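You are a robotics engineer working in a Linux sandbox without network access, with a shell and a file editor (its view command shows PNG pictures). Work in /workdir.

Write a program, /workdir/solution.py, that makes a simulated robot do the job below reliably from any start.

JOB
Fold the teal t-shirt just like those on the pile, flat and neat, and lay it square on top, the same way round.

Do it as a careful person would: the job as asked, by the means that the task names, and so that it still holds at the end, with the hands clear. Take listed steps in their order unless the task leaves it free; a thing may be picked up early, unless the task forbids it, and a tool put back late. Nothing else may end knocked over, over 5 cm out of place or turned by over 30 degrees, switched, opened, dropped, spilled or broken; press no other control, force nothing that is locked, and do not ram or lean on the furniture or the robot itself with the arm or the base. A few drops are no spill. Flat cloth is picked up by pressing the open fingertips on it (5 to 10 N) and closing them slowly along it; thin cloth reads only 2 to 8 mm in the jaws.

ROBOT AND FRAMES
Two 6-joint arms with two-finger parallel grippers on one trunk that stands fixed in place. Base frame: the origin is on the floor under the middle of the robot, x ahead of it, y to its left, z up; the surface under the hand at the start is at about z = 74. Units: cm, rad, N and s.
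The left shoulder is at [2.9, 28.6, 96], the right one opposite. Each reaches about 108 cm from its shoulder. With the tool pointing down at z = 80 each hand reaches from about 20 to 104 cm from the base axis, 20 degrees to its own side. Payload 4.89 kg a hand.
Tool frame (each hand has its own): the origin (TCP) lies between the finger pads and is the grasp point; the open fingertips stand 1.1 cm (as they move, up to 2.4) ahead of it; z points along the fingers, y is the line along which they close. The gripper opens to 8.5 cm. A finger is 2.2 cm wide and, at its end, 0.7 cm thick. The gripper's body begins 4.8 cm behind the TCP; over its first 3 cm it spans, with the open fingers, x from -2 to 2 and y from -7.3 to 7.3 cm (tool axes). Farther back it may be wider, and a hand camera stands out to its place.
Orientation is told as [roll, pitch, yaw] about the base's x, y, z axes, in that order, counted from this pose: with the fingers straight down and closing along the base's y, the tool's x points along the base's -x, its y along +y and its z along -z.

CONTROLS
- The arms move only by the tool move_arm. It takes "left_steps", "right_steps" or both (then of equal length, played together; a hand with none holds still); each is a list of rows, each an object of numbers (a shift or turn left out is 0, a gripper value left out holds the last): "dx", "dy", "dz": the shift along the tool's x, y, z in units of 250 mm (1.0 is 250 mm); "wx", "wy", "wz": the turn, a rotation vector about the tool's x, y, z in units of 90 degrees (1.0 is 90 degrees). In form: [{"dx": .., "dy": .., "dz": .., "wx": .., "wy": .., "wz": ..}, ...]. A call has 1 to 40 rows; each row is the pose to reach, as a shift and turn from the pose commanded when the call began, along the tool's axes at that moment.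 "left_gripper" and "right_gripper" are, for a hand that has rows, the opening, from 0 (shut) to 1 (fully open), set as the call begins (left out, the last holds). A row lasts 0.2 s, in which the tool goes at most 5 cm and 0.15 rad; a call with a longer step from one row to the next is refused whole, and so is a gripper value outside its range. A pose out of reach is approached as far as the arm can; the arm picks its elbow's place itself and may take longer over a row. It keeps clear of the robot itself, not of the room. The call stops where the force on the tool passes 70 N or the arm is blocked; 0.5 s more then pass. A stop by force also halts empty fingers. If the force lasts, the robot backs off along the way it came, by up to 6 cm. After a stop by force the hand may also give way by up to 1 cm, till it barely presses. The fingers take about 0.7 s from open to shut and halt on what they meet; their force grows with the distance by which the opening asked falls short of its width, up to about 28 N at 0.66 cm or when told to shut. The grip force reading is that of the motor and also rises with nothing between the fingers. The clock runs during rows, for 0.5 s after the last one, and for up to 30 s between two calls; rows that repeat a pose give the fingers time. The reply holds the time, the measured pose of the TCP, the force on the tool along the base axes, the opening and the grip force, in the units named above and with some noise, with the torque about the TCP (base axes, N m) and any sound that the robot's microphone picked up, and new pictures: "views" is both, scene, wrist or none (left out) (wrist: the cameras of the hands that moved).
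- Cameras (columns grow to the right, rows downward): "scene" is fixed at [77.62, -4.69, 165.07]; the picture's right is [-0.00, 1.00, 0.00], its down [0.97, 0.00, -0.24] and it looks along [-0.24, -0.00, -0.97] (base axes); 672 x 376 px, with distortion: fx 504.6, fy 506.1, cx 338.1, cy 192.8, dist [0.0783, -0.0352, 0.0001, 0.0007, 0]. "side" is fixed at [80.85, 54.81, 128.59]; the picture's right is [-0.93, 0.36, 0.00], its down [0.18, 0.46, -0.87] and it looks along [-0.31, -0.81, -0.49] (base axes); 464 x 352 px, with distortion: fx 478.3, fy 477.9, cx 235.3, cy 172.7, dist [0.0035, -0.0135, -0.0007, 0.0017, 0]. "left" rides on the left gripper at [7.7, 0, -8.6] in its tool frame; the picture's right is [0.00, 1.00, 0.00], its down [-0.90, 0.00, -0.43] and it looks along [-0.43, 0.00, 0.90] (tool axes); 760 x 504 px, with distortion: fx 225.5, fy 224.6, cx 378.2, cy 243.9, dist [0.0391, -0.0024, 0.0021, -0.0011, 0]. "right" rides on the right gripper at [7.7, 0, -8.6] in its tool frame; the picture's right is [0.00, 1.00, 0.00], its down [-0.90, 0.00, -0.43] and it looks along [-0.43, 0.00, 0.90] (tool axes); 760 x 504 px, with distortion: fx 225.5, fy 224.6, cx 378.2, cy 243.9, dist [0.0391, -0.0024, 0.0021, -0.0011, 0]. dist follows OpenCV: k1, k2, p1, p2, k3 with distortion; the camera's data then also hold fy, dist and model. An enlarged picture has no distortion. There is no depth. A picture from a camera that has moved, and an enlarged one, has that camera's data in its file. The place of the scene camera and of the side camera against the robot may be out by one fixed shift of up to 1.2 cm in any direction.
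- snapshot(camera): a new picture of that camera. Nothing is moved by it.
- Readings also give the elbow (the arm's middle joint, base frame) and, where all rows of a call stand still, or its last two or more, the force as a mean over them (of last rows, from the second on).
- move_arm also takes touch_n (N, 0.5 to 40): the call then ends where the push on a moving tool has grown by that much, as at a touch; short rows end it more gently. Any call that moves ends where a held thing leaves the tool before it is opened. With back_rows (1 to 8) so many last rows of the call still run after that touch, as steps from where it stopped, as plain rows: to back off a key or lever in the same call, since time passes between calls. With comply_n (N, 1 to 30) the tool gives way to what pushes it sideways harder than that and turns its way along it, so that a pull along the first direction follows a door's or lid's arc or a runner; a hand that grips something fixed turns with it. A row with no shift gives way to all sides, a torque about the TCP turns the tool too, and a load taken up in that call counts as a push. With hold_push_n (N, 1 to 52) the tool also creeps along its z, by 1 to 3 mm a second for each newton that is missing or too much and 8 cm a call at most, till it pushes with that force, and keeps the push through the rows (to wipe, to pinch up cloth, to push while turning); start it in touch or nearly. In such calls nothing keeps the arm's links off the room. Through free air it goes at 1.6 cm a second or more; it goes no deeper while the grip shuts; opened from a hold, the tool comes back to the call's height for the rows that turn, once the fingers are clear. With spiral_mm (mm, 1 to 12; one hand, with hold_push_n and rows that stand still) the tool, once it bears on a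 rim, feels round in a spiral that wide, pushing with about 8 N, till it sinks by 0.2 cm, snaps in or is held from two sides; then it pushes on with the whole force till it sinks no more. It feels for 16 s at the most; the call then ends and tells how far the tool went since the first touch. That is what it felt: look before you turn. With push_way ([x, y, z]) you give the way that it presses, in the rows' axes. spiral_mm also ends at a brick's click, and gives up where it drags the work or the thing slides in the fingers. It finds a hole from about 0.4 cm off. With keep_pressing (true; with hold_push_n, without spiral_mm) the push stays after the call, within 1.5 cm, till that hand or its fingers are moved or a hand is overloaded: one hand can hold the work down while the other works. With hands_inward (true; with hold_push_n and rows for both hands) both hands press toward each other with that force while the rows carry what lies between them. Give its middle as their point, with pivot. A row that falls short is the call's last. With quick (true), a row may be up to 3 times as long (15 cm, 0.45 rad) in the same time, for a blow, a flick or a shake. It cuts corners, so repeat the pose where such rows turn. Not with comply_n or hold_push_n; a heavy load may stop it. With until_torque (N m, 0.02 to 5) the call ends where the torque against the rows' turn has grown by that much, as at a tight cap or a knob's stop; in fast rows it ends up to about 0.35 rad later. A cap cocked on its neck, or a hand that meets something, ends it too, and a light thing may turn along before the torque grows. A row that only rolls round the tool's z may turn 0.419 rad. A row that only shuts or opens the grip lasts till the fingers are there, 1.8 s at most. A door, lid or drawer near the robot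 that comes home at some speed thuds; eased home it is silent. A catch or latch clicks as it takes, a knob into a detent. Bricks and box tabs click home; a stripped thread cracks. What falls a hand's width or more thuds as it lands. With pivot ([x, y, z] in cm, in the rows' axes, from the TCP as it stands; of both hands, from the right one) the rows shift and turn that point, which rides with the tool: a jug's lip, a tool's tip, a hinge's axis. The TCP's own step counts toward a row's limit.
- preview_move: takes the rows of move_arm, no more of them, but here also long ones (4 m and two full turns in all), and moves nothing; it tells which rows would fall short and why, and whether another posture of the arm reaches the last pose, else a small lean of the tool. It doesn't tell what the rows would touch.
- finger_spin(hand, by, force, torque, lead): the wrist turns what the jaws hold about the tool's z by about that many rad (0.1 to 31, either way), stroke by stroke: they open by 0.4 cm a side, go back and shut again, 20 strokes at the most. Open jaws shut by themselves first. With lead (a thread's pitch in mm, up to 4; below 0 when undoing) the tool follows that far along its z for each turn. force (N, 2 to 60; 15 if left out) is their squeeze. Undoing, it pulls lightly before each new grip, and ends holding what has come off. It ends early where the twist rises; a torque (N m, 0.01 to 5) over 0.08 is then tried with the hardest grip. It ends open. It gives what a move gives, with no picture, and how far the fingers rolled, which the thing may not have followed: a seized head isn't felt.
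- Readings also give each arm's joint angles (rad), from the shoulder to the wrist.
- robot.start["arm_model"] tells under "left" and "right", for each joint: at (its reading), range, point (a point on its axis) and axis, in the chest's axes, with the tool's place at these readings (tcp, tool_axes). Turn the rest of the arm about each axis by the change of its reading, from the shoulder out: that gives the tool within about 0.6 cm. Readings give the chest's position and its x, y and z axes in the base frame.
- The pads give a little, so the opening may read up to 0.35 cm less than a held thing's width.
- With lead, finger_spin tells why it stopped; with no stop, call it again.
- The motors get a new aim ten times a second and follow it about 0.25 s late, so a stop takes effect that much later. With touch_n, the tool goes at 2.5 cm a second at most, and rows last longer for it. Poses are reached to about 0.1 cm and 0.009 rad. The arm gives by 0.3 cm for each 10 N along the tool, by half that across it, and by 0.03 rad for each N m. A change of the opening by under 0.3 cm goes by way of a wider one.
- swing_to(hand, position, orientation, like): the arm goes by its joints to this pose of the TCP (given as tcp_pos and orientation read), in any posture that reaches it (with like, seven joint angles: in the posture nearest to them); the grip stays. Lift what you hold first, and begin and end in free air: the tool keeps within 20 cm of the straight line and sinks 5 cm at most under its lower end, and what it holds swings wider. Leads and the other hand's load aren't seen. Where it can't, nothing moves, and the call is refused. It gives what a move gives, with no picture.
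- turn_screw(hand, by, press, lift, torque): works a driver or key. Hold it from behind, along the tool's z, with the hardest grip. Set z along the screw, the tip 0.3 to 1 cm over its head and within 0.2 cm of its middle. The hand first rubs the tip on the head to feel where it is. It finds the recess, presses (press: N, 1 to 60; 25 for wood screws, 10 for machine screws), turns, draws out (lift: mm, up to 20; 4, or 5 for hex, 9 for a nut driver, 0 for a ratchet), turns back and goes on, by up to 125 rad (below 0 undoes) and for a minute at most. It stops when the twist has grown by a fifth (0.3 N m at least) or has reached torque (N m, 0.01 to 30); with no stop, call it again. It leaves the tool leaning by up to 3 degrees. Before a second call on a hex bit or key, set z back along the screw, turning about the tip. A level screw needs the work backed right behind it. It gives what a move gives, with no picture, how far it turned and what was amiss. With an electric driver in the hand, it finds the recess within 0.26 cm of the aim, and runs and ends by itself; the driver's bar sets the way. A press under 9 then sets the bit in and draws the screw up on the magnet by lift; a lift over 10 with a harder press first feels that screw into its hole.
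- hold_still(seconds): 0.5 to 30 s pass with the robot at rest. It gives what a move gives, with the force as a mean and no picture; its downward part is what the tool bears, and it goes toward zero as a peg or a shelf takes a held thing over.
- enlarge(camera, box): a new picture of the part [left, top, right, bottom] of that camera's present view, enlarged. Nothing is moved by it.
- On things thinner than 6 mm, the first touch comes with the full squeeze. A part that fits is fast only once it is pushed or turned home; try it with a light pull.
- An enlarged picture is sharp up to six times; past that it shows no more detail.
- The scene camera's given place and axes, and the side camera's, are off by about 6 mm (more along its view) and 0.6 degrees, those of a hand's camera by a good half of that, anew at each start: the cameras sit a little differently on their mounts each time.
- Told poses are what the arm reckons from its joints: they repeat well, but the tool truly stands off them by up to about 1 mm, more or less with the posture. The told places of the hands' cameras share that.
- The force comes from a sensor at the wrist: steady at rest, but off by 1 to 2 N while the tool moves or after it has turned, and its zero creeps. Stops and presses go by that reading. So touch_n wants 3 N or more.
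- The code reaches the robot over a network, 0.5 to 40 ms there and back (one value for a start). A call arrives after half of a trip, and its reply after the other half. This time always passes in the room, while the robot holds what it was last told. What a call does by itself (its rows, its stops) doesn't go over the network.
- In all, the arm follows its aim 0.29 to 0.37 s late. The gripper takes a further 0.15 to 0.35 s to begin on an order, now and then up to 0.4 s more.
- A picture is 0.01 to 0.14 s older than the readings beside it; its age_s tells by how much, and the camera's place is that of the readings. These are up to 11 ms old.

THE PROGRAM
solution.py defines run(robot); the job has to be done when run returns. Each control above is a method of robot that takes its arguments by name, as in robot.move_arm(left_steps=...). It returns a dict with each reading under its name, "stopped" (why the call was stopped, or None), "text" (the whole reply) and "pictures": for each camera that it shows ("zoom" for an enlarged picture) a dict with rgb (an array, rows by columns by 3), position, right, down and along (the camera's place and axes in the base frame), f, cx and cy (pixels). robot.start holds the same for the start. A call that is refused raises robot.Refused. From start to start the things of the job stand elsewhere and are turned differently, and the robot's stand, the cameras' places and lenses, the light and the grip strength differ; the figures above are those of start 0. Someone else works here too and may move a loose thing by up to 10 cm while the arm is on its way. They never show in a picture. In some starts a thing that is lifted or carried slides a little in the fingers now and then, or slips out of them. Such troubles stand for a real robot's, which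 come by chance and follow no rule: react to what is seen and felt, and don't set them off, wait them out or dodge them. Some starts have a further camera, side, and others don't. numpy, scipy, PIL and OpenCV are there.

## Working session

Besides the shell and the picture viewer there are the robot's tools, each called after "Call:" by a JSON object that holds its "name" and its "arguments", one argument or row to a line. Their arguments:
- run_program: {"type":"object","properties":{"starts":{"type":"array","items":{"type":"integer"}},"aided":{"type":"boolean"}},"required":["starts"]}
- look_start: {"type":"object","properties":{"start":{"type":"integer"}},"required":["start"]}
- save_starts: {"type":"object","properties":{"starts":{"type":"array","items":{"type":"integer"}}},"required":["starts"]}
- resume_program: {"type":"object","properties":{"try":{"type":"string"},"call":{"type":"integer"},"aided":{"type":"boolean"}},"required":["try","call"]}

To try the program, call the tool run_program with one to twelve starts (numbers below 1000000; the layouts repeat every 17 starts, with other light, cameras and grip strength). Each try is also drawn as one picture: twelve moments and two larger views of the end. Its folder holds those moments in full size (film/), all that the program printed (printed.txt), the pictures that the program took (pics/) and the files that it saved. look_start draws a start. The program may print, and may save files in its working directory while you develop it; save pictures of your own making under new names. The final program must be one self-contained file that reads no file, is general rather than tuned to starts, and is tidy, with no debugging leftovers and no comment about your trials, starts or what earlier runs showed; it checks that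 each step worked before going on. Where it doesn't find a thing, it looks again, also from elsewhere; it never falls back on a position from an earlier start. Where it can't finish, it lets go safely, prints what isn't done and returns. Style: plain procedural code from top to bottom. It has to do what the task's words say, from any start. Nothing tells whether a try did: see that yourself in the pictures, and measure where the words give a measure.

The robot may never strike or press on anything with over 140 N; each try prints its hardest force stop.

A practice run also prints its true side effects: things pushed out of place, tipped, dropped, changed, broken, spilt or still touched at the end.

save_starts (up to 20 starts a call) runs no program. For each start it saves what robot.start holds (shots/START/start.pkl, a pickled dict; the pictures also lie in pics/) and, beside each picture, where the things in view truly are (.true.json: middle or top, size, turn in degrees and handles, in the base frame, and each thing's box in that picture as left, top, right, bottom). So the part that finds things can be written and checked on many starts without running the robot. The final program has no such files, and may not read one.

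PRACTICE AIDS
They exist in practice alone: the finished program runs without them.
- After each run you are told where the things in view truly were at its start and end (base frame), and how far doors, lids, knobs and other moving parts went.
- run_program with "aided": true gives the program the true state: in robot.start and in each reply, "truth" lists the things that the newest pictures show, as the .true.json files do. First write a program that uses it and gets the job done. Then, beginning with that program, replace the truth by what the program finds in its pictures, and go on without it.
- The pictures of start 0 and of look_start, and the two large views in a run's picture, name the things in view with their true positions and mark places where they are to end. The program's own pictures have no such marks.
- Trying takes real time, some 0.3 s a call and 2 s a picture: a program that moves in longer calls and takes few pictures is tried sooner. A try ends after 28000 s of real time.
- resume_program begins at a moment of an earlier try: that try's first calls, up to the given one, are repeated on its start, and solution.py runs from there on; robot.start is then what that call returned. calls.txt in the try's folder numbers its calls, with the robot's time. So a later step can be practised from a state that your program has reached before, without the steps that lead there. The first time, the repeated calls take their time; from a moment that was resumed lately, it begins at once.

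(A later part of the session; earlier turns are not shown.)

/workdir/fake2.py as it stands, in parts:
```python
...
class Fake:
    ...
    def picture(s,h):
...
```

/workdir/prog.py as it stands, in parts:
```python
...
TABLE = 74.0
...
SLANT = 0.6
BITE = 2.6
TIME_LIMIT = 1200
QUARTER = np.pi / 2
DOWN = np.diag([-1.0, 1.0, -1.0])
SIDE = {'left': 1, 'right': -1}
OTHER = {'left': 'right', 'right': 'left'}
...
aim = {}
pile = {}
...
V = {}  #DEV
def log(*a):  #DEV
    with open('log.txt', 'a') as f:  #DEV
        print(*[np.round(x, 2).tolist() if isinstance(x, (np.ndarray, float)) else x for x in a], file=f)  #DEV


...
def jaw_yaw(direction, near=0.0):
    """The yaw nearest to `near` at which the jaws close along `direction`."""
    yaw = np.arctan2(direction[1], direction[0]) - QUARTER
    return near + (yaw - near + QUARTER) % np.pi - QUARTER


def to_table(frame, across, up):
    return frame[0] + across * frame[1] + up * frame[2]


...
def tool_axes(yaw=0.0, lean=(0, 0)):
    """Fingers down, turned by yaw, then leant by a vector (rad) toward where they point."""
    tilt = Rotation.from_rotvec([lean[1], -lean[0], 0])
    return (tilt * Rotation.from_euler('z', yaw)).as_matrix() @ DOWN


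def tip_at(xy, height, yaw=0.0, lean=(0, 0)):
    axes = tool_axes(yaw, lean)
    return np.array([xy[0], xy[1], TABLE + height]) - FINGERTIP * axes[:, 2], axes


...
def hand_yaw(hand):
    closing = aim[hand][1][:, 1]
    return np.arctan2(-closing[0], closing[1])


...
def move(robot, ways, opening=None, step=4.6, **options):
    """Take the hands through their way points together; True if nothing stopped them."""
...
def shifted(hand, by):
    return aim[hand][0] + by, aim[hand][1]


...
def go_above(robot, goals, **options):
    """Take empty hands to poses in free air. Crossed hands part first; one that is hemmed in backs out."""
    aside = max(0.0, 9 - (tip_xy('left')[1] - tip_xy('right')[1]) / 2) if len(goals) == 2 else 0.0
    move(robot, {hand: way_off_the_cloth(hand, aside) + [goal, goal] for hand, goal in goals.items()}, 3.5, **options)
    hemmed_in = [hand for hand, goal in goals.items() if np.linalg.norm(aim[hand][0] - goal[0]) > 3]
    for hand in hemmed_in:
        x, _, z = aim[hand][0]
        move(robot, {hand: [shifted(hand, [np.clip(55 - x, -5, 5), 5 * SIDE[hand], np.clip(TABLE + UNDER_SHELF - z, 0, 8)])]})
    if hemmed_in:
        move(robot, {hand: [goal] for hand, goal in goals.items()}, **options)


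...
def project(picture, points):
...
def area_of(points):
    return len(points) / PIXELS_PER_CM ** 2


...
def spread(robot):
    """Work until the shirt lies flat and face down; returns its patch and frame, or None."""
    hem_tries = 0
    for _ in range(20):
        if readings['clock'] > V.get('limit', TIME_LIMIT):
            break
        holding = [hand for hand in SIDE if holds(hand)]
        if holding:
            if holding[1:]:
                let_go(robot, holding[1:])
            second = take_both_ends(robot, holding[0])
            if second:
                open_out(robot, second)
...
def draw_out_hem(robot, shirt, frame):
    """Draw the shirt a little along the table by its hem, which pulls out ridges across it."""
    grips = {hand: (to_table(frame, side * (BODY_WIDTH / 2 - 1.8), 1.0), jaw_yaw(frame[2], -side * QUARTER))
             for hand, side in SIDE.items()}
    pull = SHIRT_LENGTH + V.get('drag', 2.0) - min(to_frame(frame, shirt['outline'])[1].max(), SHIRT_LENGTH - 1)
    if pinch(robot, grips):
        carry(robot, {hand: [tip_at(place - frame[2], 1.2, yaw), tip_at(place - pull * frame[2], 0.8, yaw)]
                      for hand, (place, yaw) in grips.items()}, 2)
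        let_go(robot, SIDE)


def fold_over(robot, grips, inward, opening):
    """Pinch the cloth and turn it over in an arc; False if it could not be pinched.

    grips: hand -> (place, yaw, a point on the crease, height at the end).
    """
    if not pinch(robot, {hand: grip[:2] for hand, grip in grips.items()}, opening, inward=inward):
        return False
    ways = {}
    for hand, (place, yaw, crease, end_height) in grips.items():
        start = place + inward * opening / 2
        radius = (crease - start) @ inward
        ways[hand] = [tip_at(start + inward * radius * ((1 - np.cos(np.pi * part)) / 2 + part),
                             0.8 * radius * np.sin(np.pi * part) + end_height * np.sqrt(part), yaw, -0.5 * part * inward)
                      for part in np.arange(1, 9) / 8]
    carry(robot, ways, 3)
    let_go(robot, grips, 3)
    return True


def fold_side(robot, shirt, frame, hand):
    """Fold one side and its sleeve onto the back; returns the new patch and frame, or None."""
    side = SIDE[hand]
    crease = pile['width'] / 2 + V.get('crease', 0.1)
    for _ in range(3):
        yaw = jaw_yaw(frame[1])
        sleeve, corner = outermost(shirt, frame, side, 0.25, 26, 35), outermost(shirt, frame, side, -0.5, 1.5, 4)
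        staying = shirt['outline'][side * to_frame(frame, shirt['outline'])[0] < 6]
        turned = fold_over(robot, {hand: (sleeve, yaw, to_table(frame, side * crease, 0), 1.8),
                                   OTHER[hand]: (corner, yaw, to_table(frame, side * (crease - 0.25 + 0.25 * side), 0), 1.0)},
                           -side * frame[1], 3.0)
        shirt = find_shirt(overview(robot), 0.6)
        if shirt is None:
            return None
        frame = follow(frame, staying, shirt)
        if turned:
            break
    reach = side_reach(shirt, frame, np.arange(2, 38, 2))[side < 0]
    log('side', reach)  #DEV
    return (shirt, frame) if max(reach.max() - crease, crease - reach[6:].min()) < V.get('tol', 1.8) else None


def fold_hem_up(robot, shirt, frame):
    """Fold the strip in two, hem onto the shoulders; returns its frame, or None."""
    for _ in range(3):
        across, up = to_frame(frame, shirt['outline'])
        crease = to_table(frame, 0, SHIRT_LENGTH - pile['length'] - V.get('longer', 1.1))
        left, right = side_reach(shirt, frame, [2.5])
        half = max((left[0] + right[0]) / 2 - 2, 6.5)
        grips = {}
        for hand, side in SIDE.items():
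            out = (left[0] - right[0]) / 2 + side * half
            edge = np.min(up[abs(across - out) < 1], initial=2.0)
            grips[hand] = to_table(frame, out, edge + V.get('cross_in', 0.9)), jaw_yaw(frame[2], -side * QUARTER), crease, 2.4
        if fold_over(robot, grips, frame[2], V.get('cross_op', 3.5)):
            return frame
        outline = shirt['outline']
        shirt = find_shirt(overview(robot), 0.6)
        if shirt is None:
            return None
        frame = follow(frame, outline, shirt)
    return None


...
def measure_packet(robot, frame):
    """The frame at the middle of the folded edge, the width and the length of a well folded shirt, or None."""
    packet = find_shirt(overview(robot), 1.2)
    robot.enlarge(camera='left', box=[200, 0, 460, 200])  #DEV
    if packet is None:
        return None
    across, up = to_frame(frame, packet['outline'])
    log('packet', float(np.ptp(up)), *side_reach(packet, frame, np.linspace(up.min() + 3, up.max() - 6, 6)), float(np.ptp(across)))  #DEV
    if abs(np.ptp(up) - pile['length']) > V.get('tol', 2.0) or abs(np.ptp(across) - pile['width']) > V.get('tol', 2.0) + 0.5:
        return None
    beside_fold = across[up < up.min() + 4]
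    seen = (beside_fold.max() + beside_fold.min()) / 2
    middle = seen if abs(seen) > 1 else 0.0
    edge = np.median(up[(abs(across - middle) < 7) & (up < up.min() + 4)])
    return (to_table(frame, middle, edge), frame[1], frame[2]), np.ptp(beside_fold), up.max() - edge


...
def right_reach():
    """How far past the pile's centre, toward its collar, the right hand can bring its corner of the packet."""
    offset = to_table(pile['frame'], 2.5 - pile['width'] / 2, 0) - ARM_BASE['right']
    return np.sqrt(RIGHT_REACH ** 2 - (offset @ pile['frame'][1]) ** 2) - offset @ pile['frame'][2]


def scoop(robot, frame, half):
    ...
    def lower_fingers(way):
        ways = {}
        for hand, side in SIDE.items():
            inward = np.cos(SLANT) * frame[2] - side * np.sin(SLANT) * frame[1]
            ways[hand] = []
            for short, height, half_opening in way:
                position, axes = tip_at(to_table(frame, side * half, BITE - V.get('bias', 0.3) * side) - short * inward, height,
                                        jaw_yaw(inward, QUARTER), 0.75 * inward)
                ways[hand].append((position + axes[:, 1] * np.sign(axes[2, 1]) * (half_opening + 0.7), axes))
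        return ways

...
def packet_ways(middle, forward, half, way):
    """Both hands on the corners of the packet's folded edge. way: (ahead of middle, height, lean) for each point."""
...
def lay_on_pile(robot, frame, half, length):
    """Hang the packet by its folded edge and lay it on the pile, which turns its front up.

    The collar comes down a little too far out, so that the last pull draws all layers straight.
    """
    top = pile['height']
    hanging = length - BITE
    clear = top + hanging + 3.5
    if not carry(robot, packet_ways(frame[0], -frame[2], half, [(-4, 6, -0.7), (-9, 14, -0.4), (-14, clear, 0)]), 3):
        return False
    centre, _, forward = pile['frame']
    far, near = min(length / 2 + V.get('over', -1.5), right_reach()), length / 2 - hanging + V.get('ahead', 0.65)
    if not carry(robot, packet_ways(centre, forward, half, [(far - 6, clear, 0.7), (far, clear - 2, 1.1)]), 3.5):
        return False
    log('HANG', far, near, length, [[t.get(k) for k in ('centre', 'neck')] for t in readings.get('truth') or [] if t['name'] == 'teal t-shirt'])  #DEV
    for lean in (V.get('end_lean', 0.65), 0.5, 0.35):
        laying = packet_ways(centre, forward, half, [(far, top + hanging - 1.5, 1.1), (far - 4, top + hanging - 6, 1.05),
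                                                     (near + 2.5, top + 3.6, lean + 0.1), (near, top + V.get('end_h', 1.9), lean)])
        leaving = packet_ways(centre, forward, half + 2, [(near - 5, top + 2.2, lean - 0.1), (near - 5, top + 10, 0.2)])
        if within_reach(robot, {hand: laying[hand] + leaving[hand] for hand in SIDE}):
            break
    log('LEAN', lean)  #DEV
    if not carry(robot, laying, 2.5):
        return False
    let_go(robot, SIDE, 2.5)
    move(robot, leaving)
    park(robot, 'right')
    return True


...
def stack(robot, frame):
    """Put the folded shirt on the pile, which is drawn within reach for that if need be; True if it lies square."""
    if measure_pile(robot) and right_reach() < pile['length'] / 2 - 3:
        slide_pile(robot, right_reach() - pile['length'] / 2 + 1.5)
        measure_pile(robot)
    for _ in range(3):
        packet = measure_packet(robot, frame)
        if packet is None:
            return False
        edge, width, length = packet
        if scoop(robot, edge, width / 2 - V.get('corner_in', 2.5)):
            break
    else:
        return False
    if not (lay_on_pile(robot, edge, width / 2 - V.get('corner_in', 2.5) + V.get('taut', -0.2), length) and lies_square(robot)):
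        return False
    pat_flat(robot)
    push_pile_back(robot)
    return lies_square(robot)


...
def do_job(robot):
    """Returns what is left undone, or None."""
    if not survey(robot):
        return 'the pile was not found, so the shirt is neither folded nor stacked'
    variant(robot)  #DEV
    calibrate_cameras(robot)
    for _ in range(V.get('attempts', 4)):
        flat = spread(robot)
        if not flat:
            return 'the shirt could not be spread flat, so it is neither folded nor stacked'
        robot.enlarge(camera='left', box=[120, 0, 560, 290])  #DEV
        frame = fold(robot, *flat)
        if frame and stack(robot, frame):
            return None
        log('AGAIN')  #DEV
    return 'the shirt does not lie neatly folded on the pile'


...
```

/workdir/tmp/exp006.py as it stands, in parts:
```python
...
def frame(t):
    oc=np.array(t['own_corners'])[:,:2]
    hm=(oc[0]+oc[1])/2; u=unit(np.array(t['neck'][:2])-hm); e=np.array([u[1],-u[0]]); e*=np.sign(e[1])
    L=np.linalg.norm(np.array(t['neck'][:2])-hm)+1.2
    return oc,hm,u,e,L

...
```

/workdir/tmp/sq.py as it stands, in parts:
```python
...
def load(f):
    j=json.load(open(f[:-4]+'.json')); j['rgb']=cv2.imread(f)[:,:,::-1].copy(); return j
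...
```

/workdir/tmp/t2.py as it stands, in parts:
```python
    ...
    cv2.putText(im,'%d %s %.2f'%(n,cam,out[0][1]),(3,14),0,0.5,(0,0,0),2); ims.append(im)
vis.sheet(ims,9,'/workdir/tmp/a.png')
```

```bash
cd /workdir && cp prog.py old/prog_030.py && python3 - <<'EOF'
import re
s=open('prog.py').read()
s='\n'.join(l for l in s.split('\n') if not l.endswith('#DEV'))
def rep(a,b,n=1):
    global s
    assert s.count(a)==n,(a,s.count(a))
    s=s.replace(a,b)
rep("V.get('limit', TIME_LIMIT)","TIME_LIMIT")
rep("V.get('drag', 2.0)","2")
rep("V.get('crease', 0.1)","0.1")
rep("crease - 0.25 + 0.25 * side","crease - 0.25 * (1 - side)")
rep("V.get('tol', 1.8)","1.8")
rep("V.get('longer', 1.1)","1.1")
rep("V.get('cross_in', 0.9)","0.9")
rep("V.get('cross_op', 3.5)","3.5")
rep("V.get('tol', 2.0) + 0.5","2.5")
rep("V.get('tol', 2.0)","2")
rep("V.get('bias', 0.3)","0.3")
rep("+ V.get('over', -1.5)","- 1.5")
rep("V.get('ahead', 0.65)","0.65")
rep("V.get('end_lean', 0.65)","0.65")
rep("V.get('end_h', 1.9)","1.9")
rep("width / 2 - V.get('corner_in', 2.5) + V.get('taut', -0.2)","width / 2 - CORNER_INSET - 0.2")
rep("V.get('corner_in', 2.5)","CORNER_INSET")
rep("2.5 - pile['width'] / 2","CORNER_INSET - pile['width'] / 2")
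rep("V.get('attempts', 4)","4")
rep("BITE = 2.6\n","BITE = 2.6\nCORNER_INSET = 2.5\n")
s=re.sub(r'\n{4,}','\n\n\n',s)
assert 'V.' not in s and 'log(' not in s
open('final.py','w').write(s)
EOF
python3 -m pyflakes final.py 2>&1 | head; awk 'length>120' final.py | wc -l; awk 'length>120{print FILENAME":"FNR": "length": "$0}' final.py; sed -n 1,48p final.py
```

```text
python3.13: No module named pyflakes
12
final.py:178: 126:         move(robot, {hand: [shifted(hand, [np.clip(55 - x, -5, 5), 5 * SIDE[hand], np.clip(TABLE + UNDER_SHELF - z, 0, 8)])]})
final.py:294: 121:     if not (14 < width < 26 and 19 < length < 31 and hull_area > 0.85 * width * length and area_of(patch['print']) > 45):
final.py:328: 125:             pictures.append(dict(picture, position=picture['position'] - ahead * np.cross(right, [0, 0, 1]) - aside * right))
final.py:449: 125:     """Turn each hand half a turn about its camera above something teal, which seems to shift by twice the camera's error."""
final.py:721: 121:                              0.8 * radius * np.sin(np.pi * part) + end_height * np.sqrt(part), yaw, -0.5 * part * inward)
final.py:737: 125:                                    OTHER[hand]: (corner, yaw, to_table(frame, side * (crease - 0.25 * (1 - side)), 0), 1.0)},
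final.py:845: 121:     go_above(robot, {hand: tip_at(frame[0] + [8, 16 * side], 22, QUARTER + side * SLANT) for hand, side in SIDE.items()})
final.py:861: 124:             axes = tool_axes(jaw_yaw(forward, QUARTER), lean * forward) @ Rotation.from_euler('y', side * SLANT).as_matrix()
final.py:882: 121:         laying = packet_ways(centre, forward, half, [(far, top + hanging - 1.5, 1.1), (far - 4, top + hanging - 6, 1.05),
final.py:899: 130:     spots = [(to_table(frame, across, up), height) for up, height in ((-8.5, 1.1), (-3, 1.5), (2, 1.6)) for across in (-4.5, 4.5)]
final.py:901: 123:     move(robot, {'left': [tip_at(place, top + level, yaw) for place, height in spots for level in (5, height, height, 5)]},
final.py:963: 128:         move(robot, {hand: [tip_at((45, 12 * SIDE[hand]), 30, hand_yaw(hand)), tip_at((45, 12 * SIDE[hand]), 6, hand_yaw(hand))]
"""Spread the teal t-shirt face down, fold it like those on the pile and lay it on top.

Lengths are in cm. A frame on the table is (origin, across, up): "up" points from a
shirt's hem to its collar. Heights are those of the fingertips above the table; over its
far side they stay low enough for the wrists to pass under the shelf on the wall.
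"""
import cv2
import numpy as np
from scipy import ndimage
from scipy.optimize import least_squares
from scipy.spatial.transform import Rotation

TABLE = 74.0
FINGERTIP = 2.4
OPEN_FINGERTIP = 1.1
FULL_OPENING = 8.5
CAMERA_OFFSET = 7.7
BODY_WIDTH = 31.6
SHIRT_LENGTH = 42.0
COLLAR_WIDTH = 10.8
RIGHT_REACH = 109.3
UNDER_SHELF = 30.0
SLANT = 0.6
BITE = 2.6
CORNER_INSET = 2.5
TIME_LIMIT = 1200
QUARTER = np.pi / 2
DOWN = np.diag([-1.0, 1.0, -1.0])
SIDE = {'left': 1, 'right': -1}
OTHER = {'left': 'right', 'right': 'left'}
ARM_BASE = {'left': np.array([6.0, 42.0]), 'right': np.array([6.0, -42.0])}

PIXELS_PER_CM = 4
MAP_CORNER = np.array([15.0, -50.0])
MAP_SHAPE = (90 * PIXELS_PER_CM, 120 * PIXELS_PER_CM)
MAP_XY = MAP_CORNER + np.moveaxis(np.indices(MAP_SHAPE), 0, -1) / PIXELS_PER_CM

readings = {}
aim = {}
pile = {}
missed = []
camera_error = {'left': np.zeros(2), 'right': np.zeros(2)}


# ---------------------------------------------------------------- geometry

def unit(vector):
    return vector / max(np.linalg.norm(vector), 1e-9)
```

```bash
cd /workdir && python3 - <<'EOF'
s=open('final.py').read()
def rep(a,b,n=1):
    global s
    assert s.count(a)==n,(a,s.count(a))
    s=s.replace(a,b)
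rep("""FINGERTIP = 2.4
OPEN_FINGERTIP = 1.1
FULL_OPENING = 8.5
CAMERA_OFFSET = 7.7
BODY_WIDTH = 31.6
SHIRT_LENGTH = 42.0
COLLAR_WIDTH = 10.8
RIGHT_REACH = 109.3
UNDER_SHELF = 30.0
SLANT = 0.6
BITE = 2.6
CORNER_INSET = 2.5
TIME_LIMIT = 1200
""","""UNDER_SHELF = 30.0      # fingertip height that keeps the wrist clear of the shelf
FINGERTIP = 2.4         # ahead of the TCP, fingers shut
OPEN_FINGERTIP = 1.1    # ahead of the TCP, fingers fully open
FULL_OPENING = 8.5
CAMERA_OFFSET = 7.7     # of a hand camera from the tool's axis
RIGHT_REACH = 109.3     # of the right fingertips from that arm's base, with the tool nearly level
BODY_WIDTH = 31.6
SHIRT_LENGTH = 42.0
COLLAR_WIDTH = 10.8
SLANT = 0.6             # rad by which the fingers point inward as they take the folded shirt
BITE = 2.6              # how far they reach under its folded edge
CORNER_INSET = 2.5      # and how far from its sides
TIME_LIMIT = 1200       # s after which no new attempt at spreading is begun
""")
rep("""        x, _, z = aim[hand][0]
        move(robot, {hand: [shifted(hand, [np.clip(55 - x, -5, 5), 5 * SIDE[hand], np.clip(TABLE + UNDER_SHELF - z, 0, 8)])]})
""","""        x, _, z = aim[hand][0]
        way_out = np.clip(55 - x, -5, 5), 5 * SIDE[hand], np.clip(TABLE + UNDER_SHELF - z, 0, 8)
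        move(robot, {hand: [shifted(hand, way_out)]})
""")
rep("""    if not (14 < width < 26 and 19 < length < 31 and hull_area > 0.85 * width * length and area_of(patch['print']) > 45):
""","""    oblong = 14 < width < 26 and 19 < length < 31 and hull_area > 0.85 * width * length
    if not (oblong and area_of(patch['print']) > 45):
""")
rep("""            pictures.append(dict(picture, position=picture['position'] - ahead * np.cross(right, [0, 0, 1]) - aside * right))
""","""            error = ahead * np.cross(right, [0, 0, 1]) + aside * right
            pictures.append(dict(picture, position=picture['position'] - error))
""")
rep('''    """Turn each hand half a turn about its camera above something teal, which seems to shift by twice the camera's error."""
''','''    """Turn each hand half a turn about its camera: what lies below seems to shift by twice the camera's error."""
''')
rep("""        ways[hand] = [tip_at(start + inward * radius * ((1 - np.cos(np.pi * part)) / 2 + part),
                             0.8 * radius * np.sin(np.pi * part) + end_height * np.sqrt(part), yaw, -0.5 * part * inward)
                      for part in np.arange(1, 9) / 8]
""","""        ways[hand] = []
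        for part in np.arange(1, 9) / 8:
            along = radius * ((1 - np.cos(np.pi * part)) / 2 + part)
            height = 0.8 * radius * np.sin(np.pi * part) + end_height * np.sqrt(part)
            ways[hand].append(tip_at(start + along * inward, height, yaw, -0.5 * part * inward))
""")
rep("""        turned = fold_over(robot, {hand: (sleeve, yaw, to_table(frame, side * crease, 0), 1.8),
                                   OTHER[hand]: (corner, yaw, to_table(frame, side * (crease - 0.25 * (1 - side)), 0), 1.0)},
                           -side * frame[1], 3.0)
""","""        grips = {hand: (sleeve, yaw, to_table(frame, side * crease, 0), 1.8),
                 OTHER[hand]: (corner, yaw, to_table(frame, side * (crease - 0.25 * (1 - side)), 0), 1.0)}
        turned = fold_over(robot, grips, -side * frame[1], 3.0)
""")
rep("""    go_above(robot, {hand: tip_at(frame[0] + [8, 16 * side], 22, QUARTER + side * SLANT) for hand, side in SIDE.items()})
""","""    go_above(robot, {hand: tip_at(frame[0] + [8, 16 * side], 22, QUARTER + side * SLANT)
                     for hand, side in SIDE.items()})
""")
rep("""        ways[hand] = []
        for ahead, height, lean in way:
            axes = tool_axes(jaw_yaw(forward, QUARTER), lean * forward) @ Rotation.from_euler('y', side * SLANT).as_matrix()
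""","""        ways[hand] = []
        slant = Rotation.from_euler('y', side * SLANT).as_matrix()
        for ahead, height, lean in way:
            axes = tool_axes(jaw_yaw(forward, QUARTER), lean * forward) @ slant
""")
rep("""        laying = packet_ways(centre, forward, half, [(far, top + hanging - 1.5, 1.1), (far - 4, top + hanging - 6, 1.05),
                                                     (near + 2.5, top + 3.6, lean + 0.1), (near, top + 1.9, lean)])
        leaving = packet_ways(centre, forward, half + 2, [(near - 5, top + 2.2, lean - 0.1), (near - 5, top + 10, 0.2)])
""","""        way_down = [(far, top + hanging - 1.5, 1.1), (far - 4, top + hanging - 6, 1.05),
                    (near + 2.5, top + 3.6, lean + 0.1), (near, top + 1.9, lean)]
        way_out = [(near - 5, top + 2.2, lean - 0.1), (near - 5, top + 10, 0.2)]
        laying, leaving = packet_ways(centre, forward, half, way_down), packet_ways(centre, forward, half + 2, way_out)
""")
rep("""    spots = [(to_table(frame, across, up), height) for up, height in ((-8.5, 1.1), (-3, 1.5), (2, 1.6)) for across in (-4.5, 4.5)]
    go_above(robot, {'left': tip_at(spots[0][0], top + 12, yaw)})
    move(robot, {'left': [tip_at(place, top + level, yaw) for place, height in spots for level in (5, height, height, 5)]},
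         4.5, step=2)
""","""    spots = [(to_table(frame, across, up), height)
             for up, height in ((-8.5, 1.1), (-3, 1.5), (2, 1.6)) for across in (-4.5, 4.5)]
    pats = [tip_at(place, top + level, yaw) for place, height in spots for level in (5, height, height, 5)]
    go_above(robot, {'left': tip_at(spots[0][0], top + 12, yaw)})
    move(robot, {'left': pats}, 4.5, step=2)
""")
rep("""        move(robot, {hand: [tip_at((45, 12 * SIDE[hand]), 30, hand_yaw(hand)), tip_at((45, 12 * SIDE[hand]), 6, hand_yaw(hand))]
""","""        move(robot, {hand: [tip_at((45, 12 * SIDE[hand]), height, hand_yaw(hand)) for height in (30, 6)]
""")
open('final.py','w').write(s)
EOF
awk 'length>120{print FILENAME":"FNR": "length": "$0}' final.py
cat > tmp/lint.py <<'EOF'
import ast,sys,re
src=open(sys.argv[1]).read(); t=ast.parse(src)
names=[n.id for n in ast.walk(t) if isinstance(n,ast.Name) and isinstance(n.ctx,ast.Load)]
for n in t.body:
    if isinstance(n,ast.FunctionDef):
        if n.name not in names and n.name!='run': print('unused fn',n.name)
        st={x.id for x in ast.walk(n) if isinstance(x,ast.Name) and isinstance(x.ctx,ast.Store)}|{a.arg for a in n.args.args}
        ld={x.id for x in ast.walk(n) if isinstance(x,ast.Name) and isinstance(x.ctx,ast.Load)}
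        if st-ld-{'_'}: print(n.name,'unused',st-ld-{'_'})
    if isinstance(n,ast.Assign) and n.targets[0].id not in names: print('unused const',n.targets[0].id)
EOF
python3 tmp/lint.py final.py
# same calls as the development build?
cat > tmp/same.py <<'EOF'
import sys,os,importlib.util,numpy as np
sys.path.insert(0,'/workdir'); import fake2,kin
kin.ik=lambda h,p,R,q0=None:(q0,0)
os.chdir('/workdir/tmp')
def calls(path,n,extra=''):
    ns={}; exec(open(path).read()+extra,ns)
    f=fake2.Fake(n); rec=[]; mv=f.move_arm
    def move_arm(**a):
        rec.append(np.array([list(r.values()) for k in ('left_steps','right_steps') for r in a.get(k,[])])); return mv(**a)
    f.move_arm=move_arm; ns['run'](f); return rec
for n in (1,10):
    a=calls('/workdir/prog.py',n,'\nvariant=after=lambda r:None\n'); b=calls('/workdir/final.py',n)
    print(len(a),len(b),max(abs(x-y).max() if x.shape==y.shape else 9 for x,y in zip(a,b)))
EOF
timeout 500 python3 tmp/same.py
```

```text
Not done: the shirt could not be spread flat, so it is neither folded nor stacked.
Not done: the shirt could not be spread flat, so it is neither folded nor stacked.
208 208 4.440892098500626e-16
Not done: the shirt could not be spread flat, so it is neither folded nor stacked.
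Not done: the shirt could not be spread flat, so it is neither folded nor stacked.
197 197 5.551115123125783e-17
```

```bash
cd /workdir && cp final.py solution.py && cp final.py old/final_031.py
```

```text
(no output)
```

Call:
{"name": "run_program", "arguments": {
  "starts": [136,137,138,139,140,141,142,143,144,145,146,147]
}}

```text
start 136: the program ran to its end; ended at 225 s after 75 calls; force stops 0; side effects: none; picture: runs/031_start136/film.png
truly, at the start (base frame, cm): teal t-shirt middle [74.3, -4.2, 76.2], its own corners (two of the hem, then the upper outer ends) [[79.4, -3.5, 74.5], [77.6, -4.4, 74.2], [70.5, 1.5, 74.1], [82.7, -12.0, 74.1]], the middle of its top edge [69.5, -8.6, 74.2], 23% lying open; shirt basket middle [75.5, -49.2, 77.0], turned -93.0 degrees; folded teal t-shirt middle [74.4, 35.5, 77.1], turned -89.0 degrees; folded teal t-shirt middle [75.4, 35.9, 75.0], turned -91.0 degrees
truly, at the end (base frame, cm): teal t-shirt middle [73.4, 35.7, 79.3], its own corners (two of the hem, then the upper outer ends) [[80.9, 42.9, 78.7], [80.2, 29.7, 78.7], [81.4, 33.2, 78.3], [75.8, 34.4, 79.1]], the middle of its top edge [86.1, 38.5, 78.1], 32% lying open; folded teal t-shirt middle [74.4, 35.5, 77.1], turned -89.0 degrees; folded teal t-shirt middle [75.4, 35.9, 75.0], turned -91.0 degrees; shirt basket middle [75.5, -49.2, 77.0], turned -93.0 degrees
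Done: the shirt lies folded on the pile.

start 137: the program ran to its end; ended at 247 s after 84 calls; force stops 0; side effects: none; picture: runs/031_start137/film.png
truly, at the start (base frame, cm): teal t-shirt middle [69.3, 5.8, 76.2], its own corners (two of the hem, then the upper outer ends) [[74.4, 6.5, 74.5], [72.6, 5.6, 74.2], [65.5, 11.5, 74.1], [77.7, -2.0, 74.1]], the middle of its top edge [64.5, 1.4, 74.2], 23% lying open; shirt basket middle [72.2, -39.6, 77.0], turned -80.0 degrees; folded teal t-shirt middle [80.0, 44.5, 77.1], turned -68.0 degrees; folded teal t-shirt middle [80.8, 45.3, 75.0], turned -71.0 degrees
truly, at the end (base frame, cm): teal t-shirt middle [77.4, 43.2, 79.2], its own corners (two of the hem, then the upper outer ends) [[81.4, 54.9, 78.6], [85.6, 42.0, 79.1], [80.4, 40.7, 78.9], [82.9, 41.6, 79.9]], the middle of its top edge [89.1, 48.3, 78.3], 32% lying open; shirt basket middle [72.2, -39.6, 77.0], turned -80.0 degrees; folded teal t-shirt middle [79.2, 44.0, 77.1], turned -65.0 degrees
Done: the shirt lies folded on the pile.

start 138: the program ran to its end; ended at 226 s after 75 calls; force stops 0; side effects: none; picture: runs/031_start138/film.png
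truly, at the start (base frame, cm): teal t-shirt middle [69.3, 0.8, 76.2], its own corners (two of the hem, then the upper outer ends) [[74.4, 1.5, 74.5], [72.6, 0.6, 74.2], [65.5, 6.5, 74.1], [77.7, -7.0, 74.1]], the middle of its top edge [64.5, -3.6, 74.2], 23% lying open; folded teal t-shirt middle [61.9, 40.0, 77.1], turned -78.0 degrees; folded teal t-shirt middle [63.0, 41.2, 75.0], turned -81.0 degrees; shirt basket middle [74.1, -41.8, 77.0], turned -86.0 degrees
truly, at the end (base frame, cm): teal t-shirt middle [60.3, 40.2, 79.2], its own corners (two of the hem, then the upper outer ends) [[66.0, 48.4, 79.1], [67.0, 36.1, 78.9], [64.0, 41.7, 78.7], [65.8, 38.7, 79.1]], the middle of its top edge [72.8, 43.6, 78.3], 33% lying open; folded teal t-shirt middle [61.9, 40.0, 77.1], turned -78.0 degrees; folded teal t-shirt middle [63.0, 41.2, 75.0], turned -81.0 degrees; shirt basket middle [74.1, -41.8, 77.0], turned -86.0 degrees
Done: the shirt lies folded on the pile.

start 139: the program ran to its end; ended at 227 s after 81 calls; force stops 0; side effects: none; picture: runs/031_start139/film.png
truly, at the start (base frame, cm): teal t-shirt middle [69.3, -4.2, 76.2], its own corners (two of the hem, then the upper outer ends) [[74.4, -3.5, 74.5], [72.6, -4.4, 74.2], [65.5, 1.5, 74.1], [77.7, -12.0, 74.1]], the middle of its top edge [64.5, -8.6, 74.2], 23% lying open; folded teal t-shirt middle [72.1, 29.9, 77.1], turned -121.0 degrees; shirt basket middle [77.4, -48.0, 77.0], turned -110.0 degrees; folded teal t-shirt middle [73.0, 30.2, 75.0], turned -124.0 degrees
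truly, at the end (base frame, cm): teal t-shirt middle [71.1, 31.3, 79.3], its own corners (two of the hem, then the upper outer ends) [[81.1, 33.0, 78.6], [75.1, 23.8, 79.0], [73.3, 30.8, 78.6], [76.8, 29.6, 79.5]], the middle of its top edge [81.2, 24.3, 78.3], 30% lying open; folded teal t-shirt middle [72.1, 29.9, 77.1], turned -121.0 degrees; folded teal t-shirt middle [73.0, 30.2, 75.0], turned -124.0 degrees
Done: the shirt lies folded on the pile.

start 140: the program ran to its end; ended at 251 s after 91 calls; force stops 1, the hardest at 70 N; side effects: none; picture: runs/031_start140/film.png
truly, at the start (base frame, cm): teal t-shirt middle [74.3, 5.8, 76.2], its own corners (two of the hem, then the upper outer ends) [[79.4, 6.5, 74.5], [77.6, 5.6, 74.2], [70.5, 11.5, 74.1], [82.7, -2.0, 74.1]], the middle of its top edge [69.5, 1.4, 74.2], 23% lying open; folded teal t-shirt middle [76.2, 45.7, 77.1], turned -98.0 degrees; folded teal t-shirt middle [77.2, 45.3, 75.0], turned -100.0 degrees; shirt basket middle [80.7, -42.0, 77.0], turned -104.0 degrees
truly, at the end (base frame, cm): teal t-shirt middle [73.6, 46.2, 79.3], its own corners (two of the hem, then the upper outer ends) [[80.1, 53.1, 79.8], [79.3, 40.7, 79.4], [76.2, 47.0, 79.4], [78.6, 53.4, 79.2]], the middle of its top edge [86.7, 43.4, 78.2], 32% lying open; folded teal t-shirt middle [75.3, 45.9, 77.1], turned -92.0 degrees; folded teal t-shirt middle [76.1, 46.0, 75.0], turned -94.0 degrees
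Done: the shirt lies folded on the pile.

start 141: the program ran to its end; ended at 217 s after 75 calls; force stops 0; side effects: none; picture: runs/031_start141/film.png
truly, at the start (base frame, cm): teal t-shirt middle [69.3, 5.8, 76.2], its own corners (two of the hem, then the upper outer ends) [[74.4, 6.5, 74.5], [72.6, 5.6, 74.2], [65.5, 11.5, 74.1], [77.7, -2.0, 74.1]], the middle of its top edge [64.5, 1.4, 74.2], 23% lying open; folded teal t-shirt middle [68.2, 44.6, 77.1], turned -87.0 degrees; shirt basket middle [69.6, -44.5, 77.0], turned -92.0 degrees; folded teal t-shirt middle [69.3, 45.2, 75.0], turned -89.0 degrees
truly, at the end (base frame, cm): teal t-shirt middle [66.5, 44.4, 79.3], its own corners (two of the hem, then the upper outer ends) [[73.7, 51.4, 78.6], [74.0, 39.6, 78.7], [69.1, 42.0, 78.7], [69.4, 43.6, 79.9]], the middle of its top edge [79.0, 46.2, 78.3], 31% lying open; folded teal t-shirt middle [68.2, 44.6, 77.1], turned -87.0 degrees; folded teal t-shirt middle [69.3, 45.2, 75.0], turned -89.0 degrees; shirt basket middle [69.6, -44.5, 77.0], turned -92.0 degrees
Done: the shirt lies folded on the pile.

start 142: the program ran to its end; ended at 217 s after 75 calls; force stops 0; side effects: none; picture: runs/031_start142/film.png
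truly, at the start (base frame, cm): teal t-shirt middle [69.3, 5.8, 76.2], its own corners (two of the hem, then the upper outer ends) [[74.4, 6.5, 74.5], [72.6, 5.6, 74.2], [65.5, 11.5, 74.1], [77.7, -2.0, 74.1]], the middle of its top edge [64.5, 1.4, 74.2], 23% lying open; folded teal t-shirt middle [63.1, 35.2, 77.1], turned -81.0 degrees; folded teal t-shirt middle [64.3, 36.3, 75.0], turned -83.0 degrees
truly, at the end (base frame, cm): teal t-shirt middle [61.3, 34.5, 79.4], its own corners (two of the hem, then the upper outer ends) [[68.2, 41.9, 78.9], [69.1, 31.5, 78.7], [64.4, 31.2, 79.0], [65.3, 31.2, 80.0]], the middle of its top edge [73.8, 35.1, 78.3], 30% lying open; folded teal t-shirt middle [63.1, 35.2, 77.1], turned -81.0 degrees; folded teal t-shirt middle [64.3, 36.3, 75.0], turned -83.0 degrees; shirt basket middle [74.6, -36.7, 77.0], turned -66.0 degrees
Done: the shirt lies folded on the pile.

start 143: the program ran to its end; ended at 227 s after 76 calls; force stops 0; side effects: none; picture: runs/031_start143/film.png
truly, at the start (base frame, cm): teal t-shirt middle [74.3, 5.8, 76.2], its own corners (two of the hem, then the upper outer ends) [[79.4, 6.5, 74.5], [77.6, 5.6, 74.2], [70.5, 11.5, 74.1], [82.7, -2.0, 74.1]], the middle of its top edge [69.5, 1.4, 74.2], 23% lying open; folded teal t-shirt middle [66.6, 40.9, 77.1], turned -114.0 degrees; folded teal t-shirt middle [67.5, 41.3, 75.0], turned -117.0 degrees; shirt basket middle [74.9, -41.3, 77.0], turned -82.0 degrees
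truly, at the end (base frame, cm): teal t-shirt middle [65.0, 41.9, 79.2], its own corners (two of the hem, then the upper outer ends) [[74.5, 45.5, 78.5], [68.0, 33.9, 79.1], [68.4, 41.8, 79.4], [69.1, 37.1, 79.4]], the middle of its top edge [76.8, 36.6, 78.3], 34% lying open; folded teal t-shirt middle [66.6, 40.9, 77.1], turned -114.0 degrees; folded teal t-shirt middle [67.5, 41.3, 75.0], turned -117.0 degrees; shirt basket middle [74.9, -41.3, 77.0], turned -82.0 degrees
Done: the shirt lies folded on the pile.

start 144: the program ran to its end; ended at 240 s after 84 calls; force stops 0; side effects: none; picture: runs/031_start144/film.png
truly, at the start (base frame, cm): teal t-shirt middle [69.3, 5.8, 76.2], its own corners (two of the hem, then the upper outer ends) [[74.4, 6.5, 74.5], [72.6, 5.6, 74.2], [65.5, 11.5, 74.1], [77.7, -2.0, 74.1]], the middle of its top edge [64.5, 1.4, 74.2], 23% lying open; folded teal t-shirt middle [71.3, 43.9, 77.1], turned -70.0 degrees; folded teal t-shirt middle [72.1, 44.8, 75.0], turned -72.0 degrees; shirt basket middle [72.5, -43.5, 77.0], turned -90.0 degrees
truly, at the end (base frame, cm): teal t-shirt middle [68.2, 42.6, 79.3], its own corners (two of the hem, then the upper outer ends) [[72.9, 52.1, 78.9], [76.7, 41.0, 78.8], [69.7, 47.2, 78.7], [71.5, 42.4, 79.3]], the middle of its top edge [80.3, 46.5, 78.3], 32% lying open; folded teal t-shirt middle [69.9, 43.3, 77.1], turned -66.0 degrees; folded teal t-shirt middle [70.6, 43.9, 75.0], turned -68.0 degrees; shirt basket middle [72.5, -43.5, 77.0], turned -90.0 degrees
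Done: the shirt lies folded on the pile.

start 145: the program ran to its end; ended at 225 s after 75 calls; force stops 0; side effects: none; picture: runs/031_start145/film.png
truly, at the start (base frame, cm): teal t-shirt middle [69.3, 5.8, 76.2], its own corners (two of the hem, then the upper outer ends) [[74.4, 6.5, 74.5], [72.6, 5.6, 74.2], [65.5, 11.5, 74.1], [77.7, -2.0, 74.1]], the middle of its top edge [64.5, 1.4, 74.2], 23% lying open; shirt basket middle [72.6, -37.9, 77.0], turned -70.0 degrees; folded teal t-shirt middle [77.8, 37.1, 77.1], turned -110.0 degrees
truly, at the end (base frame, cm): teal t-shirt middle [76.1, 38.6, 79.2], its own corners (two of the hem, then the upper outer ends) [[84.6, 41.9, 78.6], [81.0, 31.5, 79.1], [80.9, 39.0, 79.0], [80.3, 34.0, 79.3]], the middle of its top edge [88.6, 34.8, 78.3], 32% lying open; shirt basket middle [72.6, -37.9, 77.0], turned -70.0 degrees; folded teal t-shirt middle [77.8, 37.1, 77.1], turned -110.0 degrees; folded teal t-shirt middle [78.7, 37.4, 75.0], turned -113.0 degrees
Done: the shirt lies folded on the pile.

start 146: the program ran to its end; ended at 216 s after 78 calls; force stops 0; side effects: none; picture: runs/031_start146/film.png
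truly, at the start (base frame, cm): teal t-shirt middle [69.3, 5.8, 76.2], its own corners (two of the hem, then the upper outer ends) [[74.4, 6.5, 74.5], [72.6, 5.6, 74.2], [65.5, 11.5, 74.1], [77.7, -2.0, 74.1]], the middle of its top edge [64.5, 1.4, 74.2], 23% lying open; folded teal t-shirt middle [62.8, 37.4, 77.1], turned -61.0 degrees; folded teal t-shirt middle [63.4, 37.8, 75.0], turned -64.0 degrees; shirt basket middle [71.9, -41.5, 77.0], turned -106.0 degrees
truly, at the end (base frame, cm): teal t-shirt middle [60.7, 36.8, 79.3], its own corners (two of the hem, then the upper outer ends) [[65.0, 46.2, 78.5], [69.3, 35.4, 78.7], [62.8, 38.4, 79.0], [67.3, 34.6, 80.1]], the middle of its top edge [72.3, 42.8, 78.3], 32% lying open; folded teal t-shirt middle [62.8, 37.4, 77.1], turned -61.0 degrees; folded teal t-shirt middle [63.4, 37.8, 75.0], turned -64.0 degrees; shirt basket middle [71.9, -41.5, 77.0], turned -106.0 degrees
Done: the shirt lies folded on the pile.

start 147: the program ran to its end; ended at 227 s after 76 calls; force stops 0; side effects: none; picture: runs/031_start147/film.png
truly, at the start (base frame, cm): teal t-shirt middle [69.3, 5.8, 76.2], its own corners (two of the hem, then the upper outer ends) [[74.4, 6.5, 74.5], [72.6, 5.6, 74.2], [65.5, 11.5, 74.1], [77.7, -2.0, 74.1]], the middle of its top edge [64.5, 1.4, 74.2], 23% lying open; folded teal t-shirt middle [63.7, 39.5, 77.1], turned -67.0 degrees; folded teal t-shirt middle [64.5, 40.2, 75.0], turned -69.0 degrees; shirt basket middle [76.3, -37.9, 77.0], turned -100.0 degrees
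truly, at the end (base frame, cm): teal t-shirt middle [62.0, 39.0, 79.3], its own corners (two of the hem, then the upper outer ends) [[66.3, 46.2, 79.1], [69.5, 37.2, 79.4], [64.1, 41.7, 78.6], [66.2, 39.1, 79.9]], the middle of its top edge [74.2, 44.4, 78.2], 32% lying open; folded teal t-shirt middle [63.7, 39.5, 77.1], turned -67.0 degrees; folded teal t-shirt middle [64.5, 40.2, 75.0], turned -69.0 degrees; shirt basket middle [76.3, -37.9, 77.0], turned -100.0 degrees
Done: the shirt lies folded on the pile.
```

```bash
cd /workdir && cat > tmp/judge.py <<'EOF'
"""Last wrist picture of each try, rectified into the true end frame of the pile."""
import sys,glob,json,numpy as np,cv2
sys.path.insert(0,'/workdir'); import prog
from PIL import Image
run=sys.argv[1]; T=json.load(open(f'/workdir/tmp/end_{run}.json'))
tiles=[]
for s,(pile,neck) in T.items():
    f=sorted(glob.glob(f'/workdir/runs/{run}_start{s}/pics/*_left.png'))[-1]
    p=json.load(open(f[:-3]+'json')); im=np.array(Image.open(f).convert('RGB'))
    a=np.radians(pile[2]+90); up=np.array([np.cos(a),np.sin(a)]); ac=np.array([-up[1],up[0]]); c=np.array(pile[:2])
    K=13; v,u=np.mgrid[0:34*K,0:30*K]; A=-(u/K-15); U=-(v/K-17)
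    P=c+A[...,None]*ac+U[...,None]*up
    col,row=prog.project(p,np.dstack([P,np.full(A.shape,79.0)]))
    r=cv2.remap(im,col,row,cv2.INTER_CUBIC); rf=r.astype(float)
    teal=((rf[...,1]-rf[...,0])/(rf[...,1]+rf[...,0]+12)>0.13)
    from scipy import ndimage
    teal=ndimage.binary_opening(teal,iterations=2)
    n=np.array(neck[:2])-c
    print(s,'neck along %.1f across %.1f z %.1f'%(n@up,n@ac,neck[2]),'| outline near %.1f far %.1f left %.1f right %.1f'%(U[teal].min(),U[teal].max(),A[teal].max(),A[teal].min()))
    for g,cc in ((0,(255,0,0)),(2.5,(0,0,255))):
        cv2.rectangle(r,(int((15-9.45-g)*K),int((17-11.45-g)*K)),(int((15+9.45+g)*K),int((17+11.45+g)*K)),cc,1)
    cv2.putText(r,s,(4,16),0,0.6,(0,0,0),2); tiles.append(r)
while len(tiles)%4: tiles.append(tiles[0]*0)
Image.fromarray(np.vstack([np.hstack(tiles[i:i+4]) for i in range(0,len(tiles),4)])).save('/workdir/tmp/a.png')
EOF
cat > tmp/end_031.json <<'EOF'
{"136":[[74.4,35.5,-89],[86.1,38.5,78.1]],"137":[[79.2,44.0,-65],[89.1,48.3,78.3]],"138":[[61.9,40.0,-78],[72.8,43.6,78.3]],"139":[[72.1,29.9,-121],[81.2,24.3,78.3]],
"140":[[75.3,45.9,-92],[86.7,43.4,78.2]],"141":[[68.2,44.6,-87],[79.0,46.2,78.3]],"142":[[63.1,35.2,-81],[73.8,35.1,78.3]],"143":[[66.6,40.9,-114],[76.8,36.6,78.3]],
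"144":[[69.9,43.3,-66],[80.3,46.5,78.3]],"145":[[77.8,37.1,-110],[88.6,34.8,78.3]],"146":[[62.8,37.4,-61],[72.3,42.8,78.3]],"147":[[63.7,39.5,-67],[74.2,44.4,78.2]]}
EOF
python3 tmp/judge.py 031
```

```text
136 neck along 11.8 across 2.8 z 78.1 | outline near -12.3 far 12.5 left 11.5 right -10.2
137 neck along 10.8 across -0.3 z 78.3 | outline near -12.8 far 11.3 left 10.5 right -10.3
138 neck along 11.4 across 1.3 z 78.3 | outline near -12.8 far 12.2 left 11.1 right -10.8
139 neck along 10.7 across -0.1 z 78.3 | outline near -11.6 far 11.6 left 10.5 right -9.3
140 neck along 11.5 across -2.1 z 78.2 | outline near -12.7 far 11.6 left 10.5 right -10.3
141 neck along 10.9 across 1.0 z 78.3 | outline near -12.6 far 11.7 left 11.1 right -9.7
142 neck along 10.6 across -1.8 z 78.3 | outline near -12.7 far 10.8 left 9.4 right -9.9
143 neck along 11.1 across 0.2 z 78.3 | outline near -13.6 far 11.5 left 10.8 right -10.9
144 neck along 10.8 across -1.3 z 78.3 | outline near -12.3 far 11.8 left 10.2 right -10.8
145 neck along 10.9 across 1.5 z 78.3 | outline near -13.1 far 12.2 left 11.5 right -9.5
146 neck along 10.9 across 0.1 z 78.3 | outline near -12.8 far 11.8 left 10.2 right -9.5
147 neck along 11.6 across 0.4 z 78.2 | outline near -12.8 far 12.1 left 10.2 right -9.6
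```

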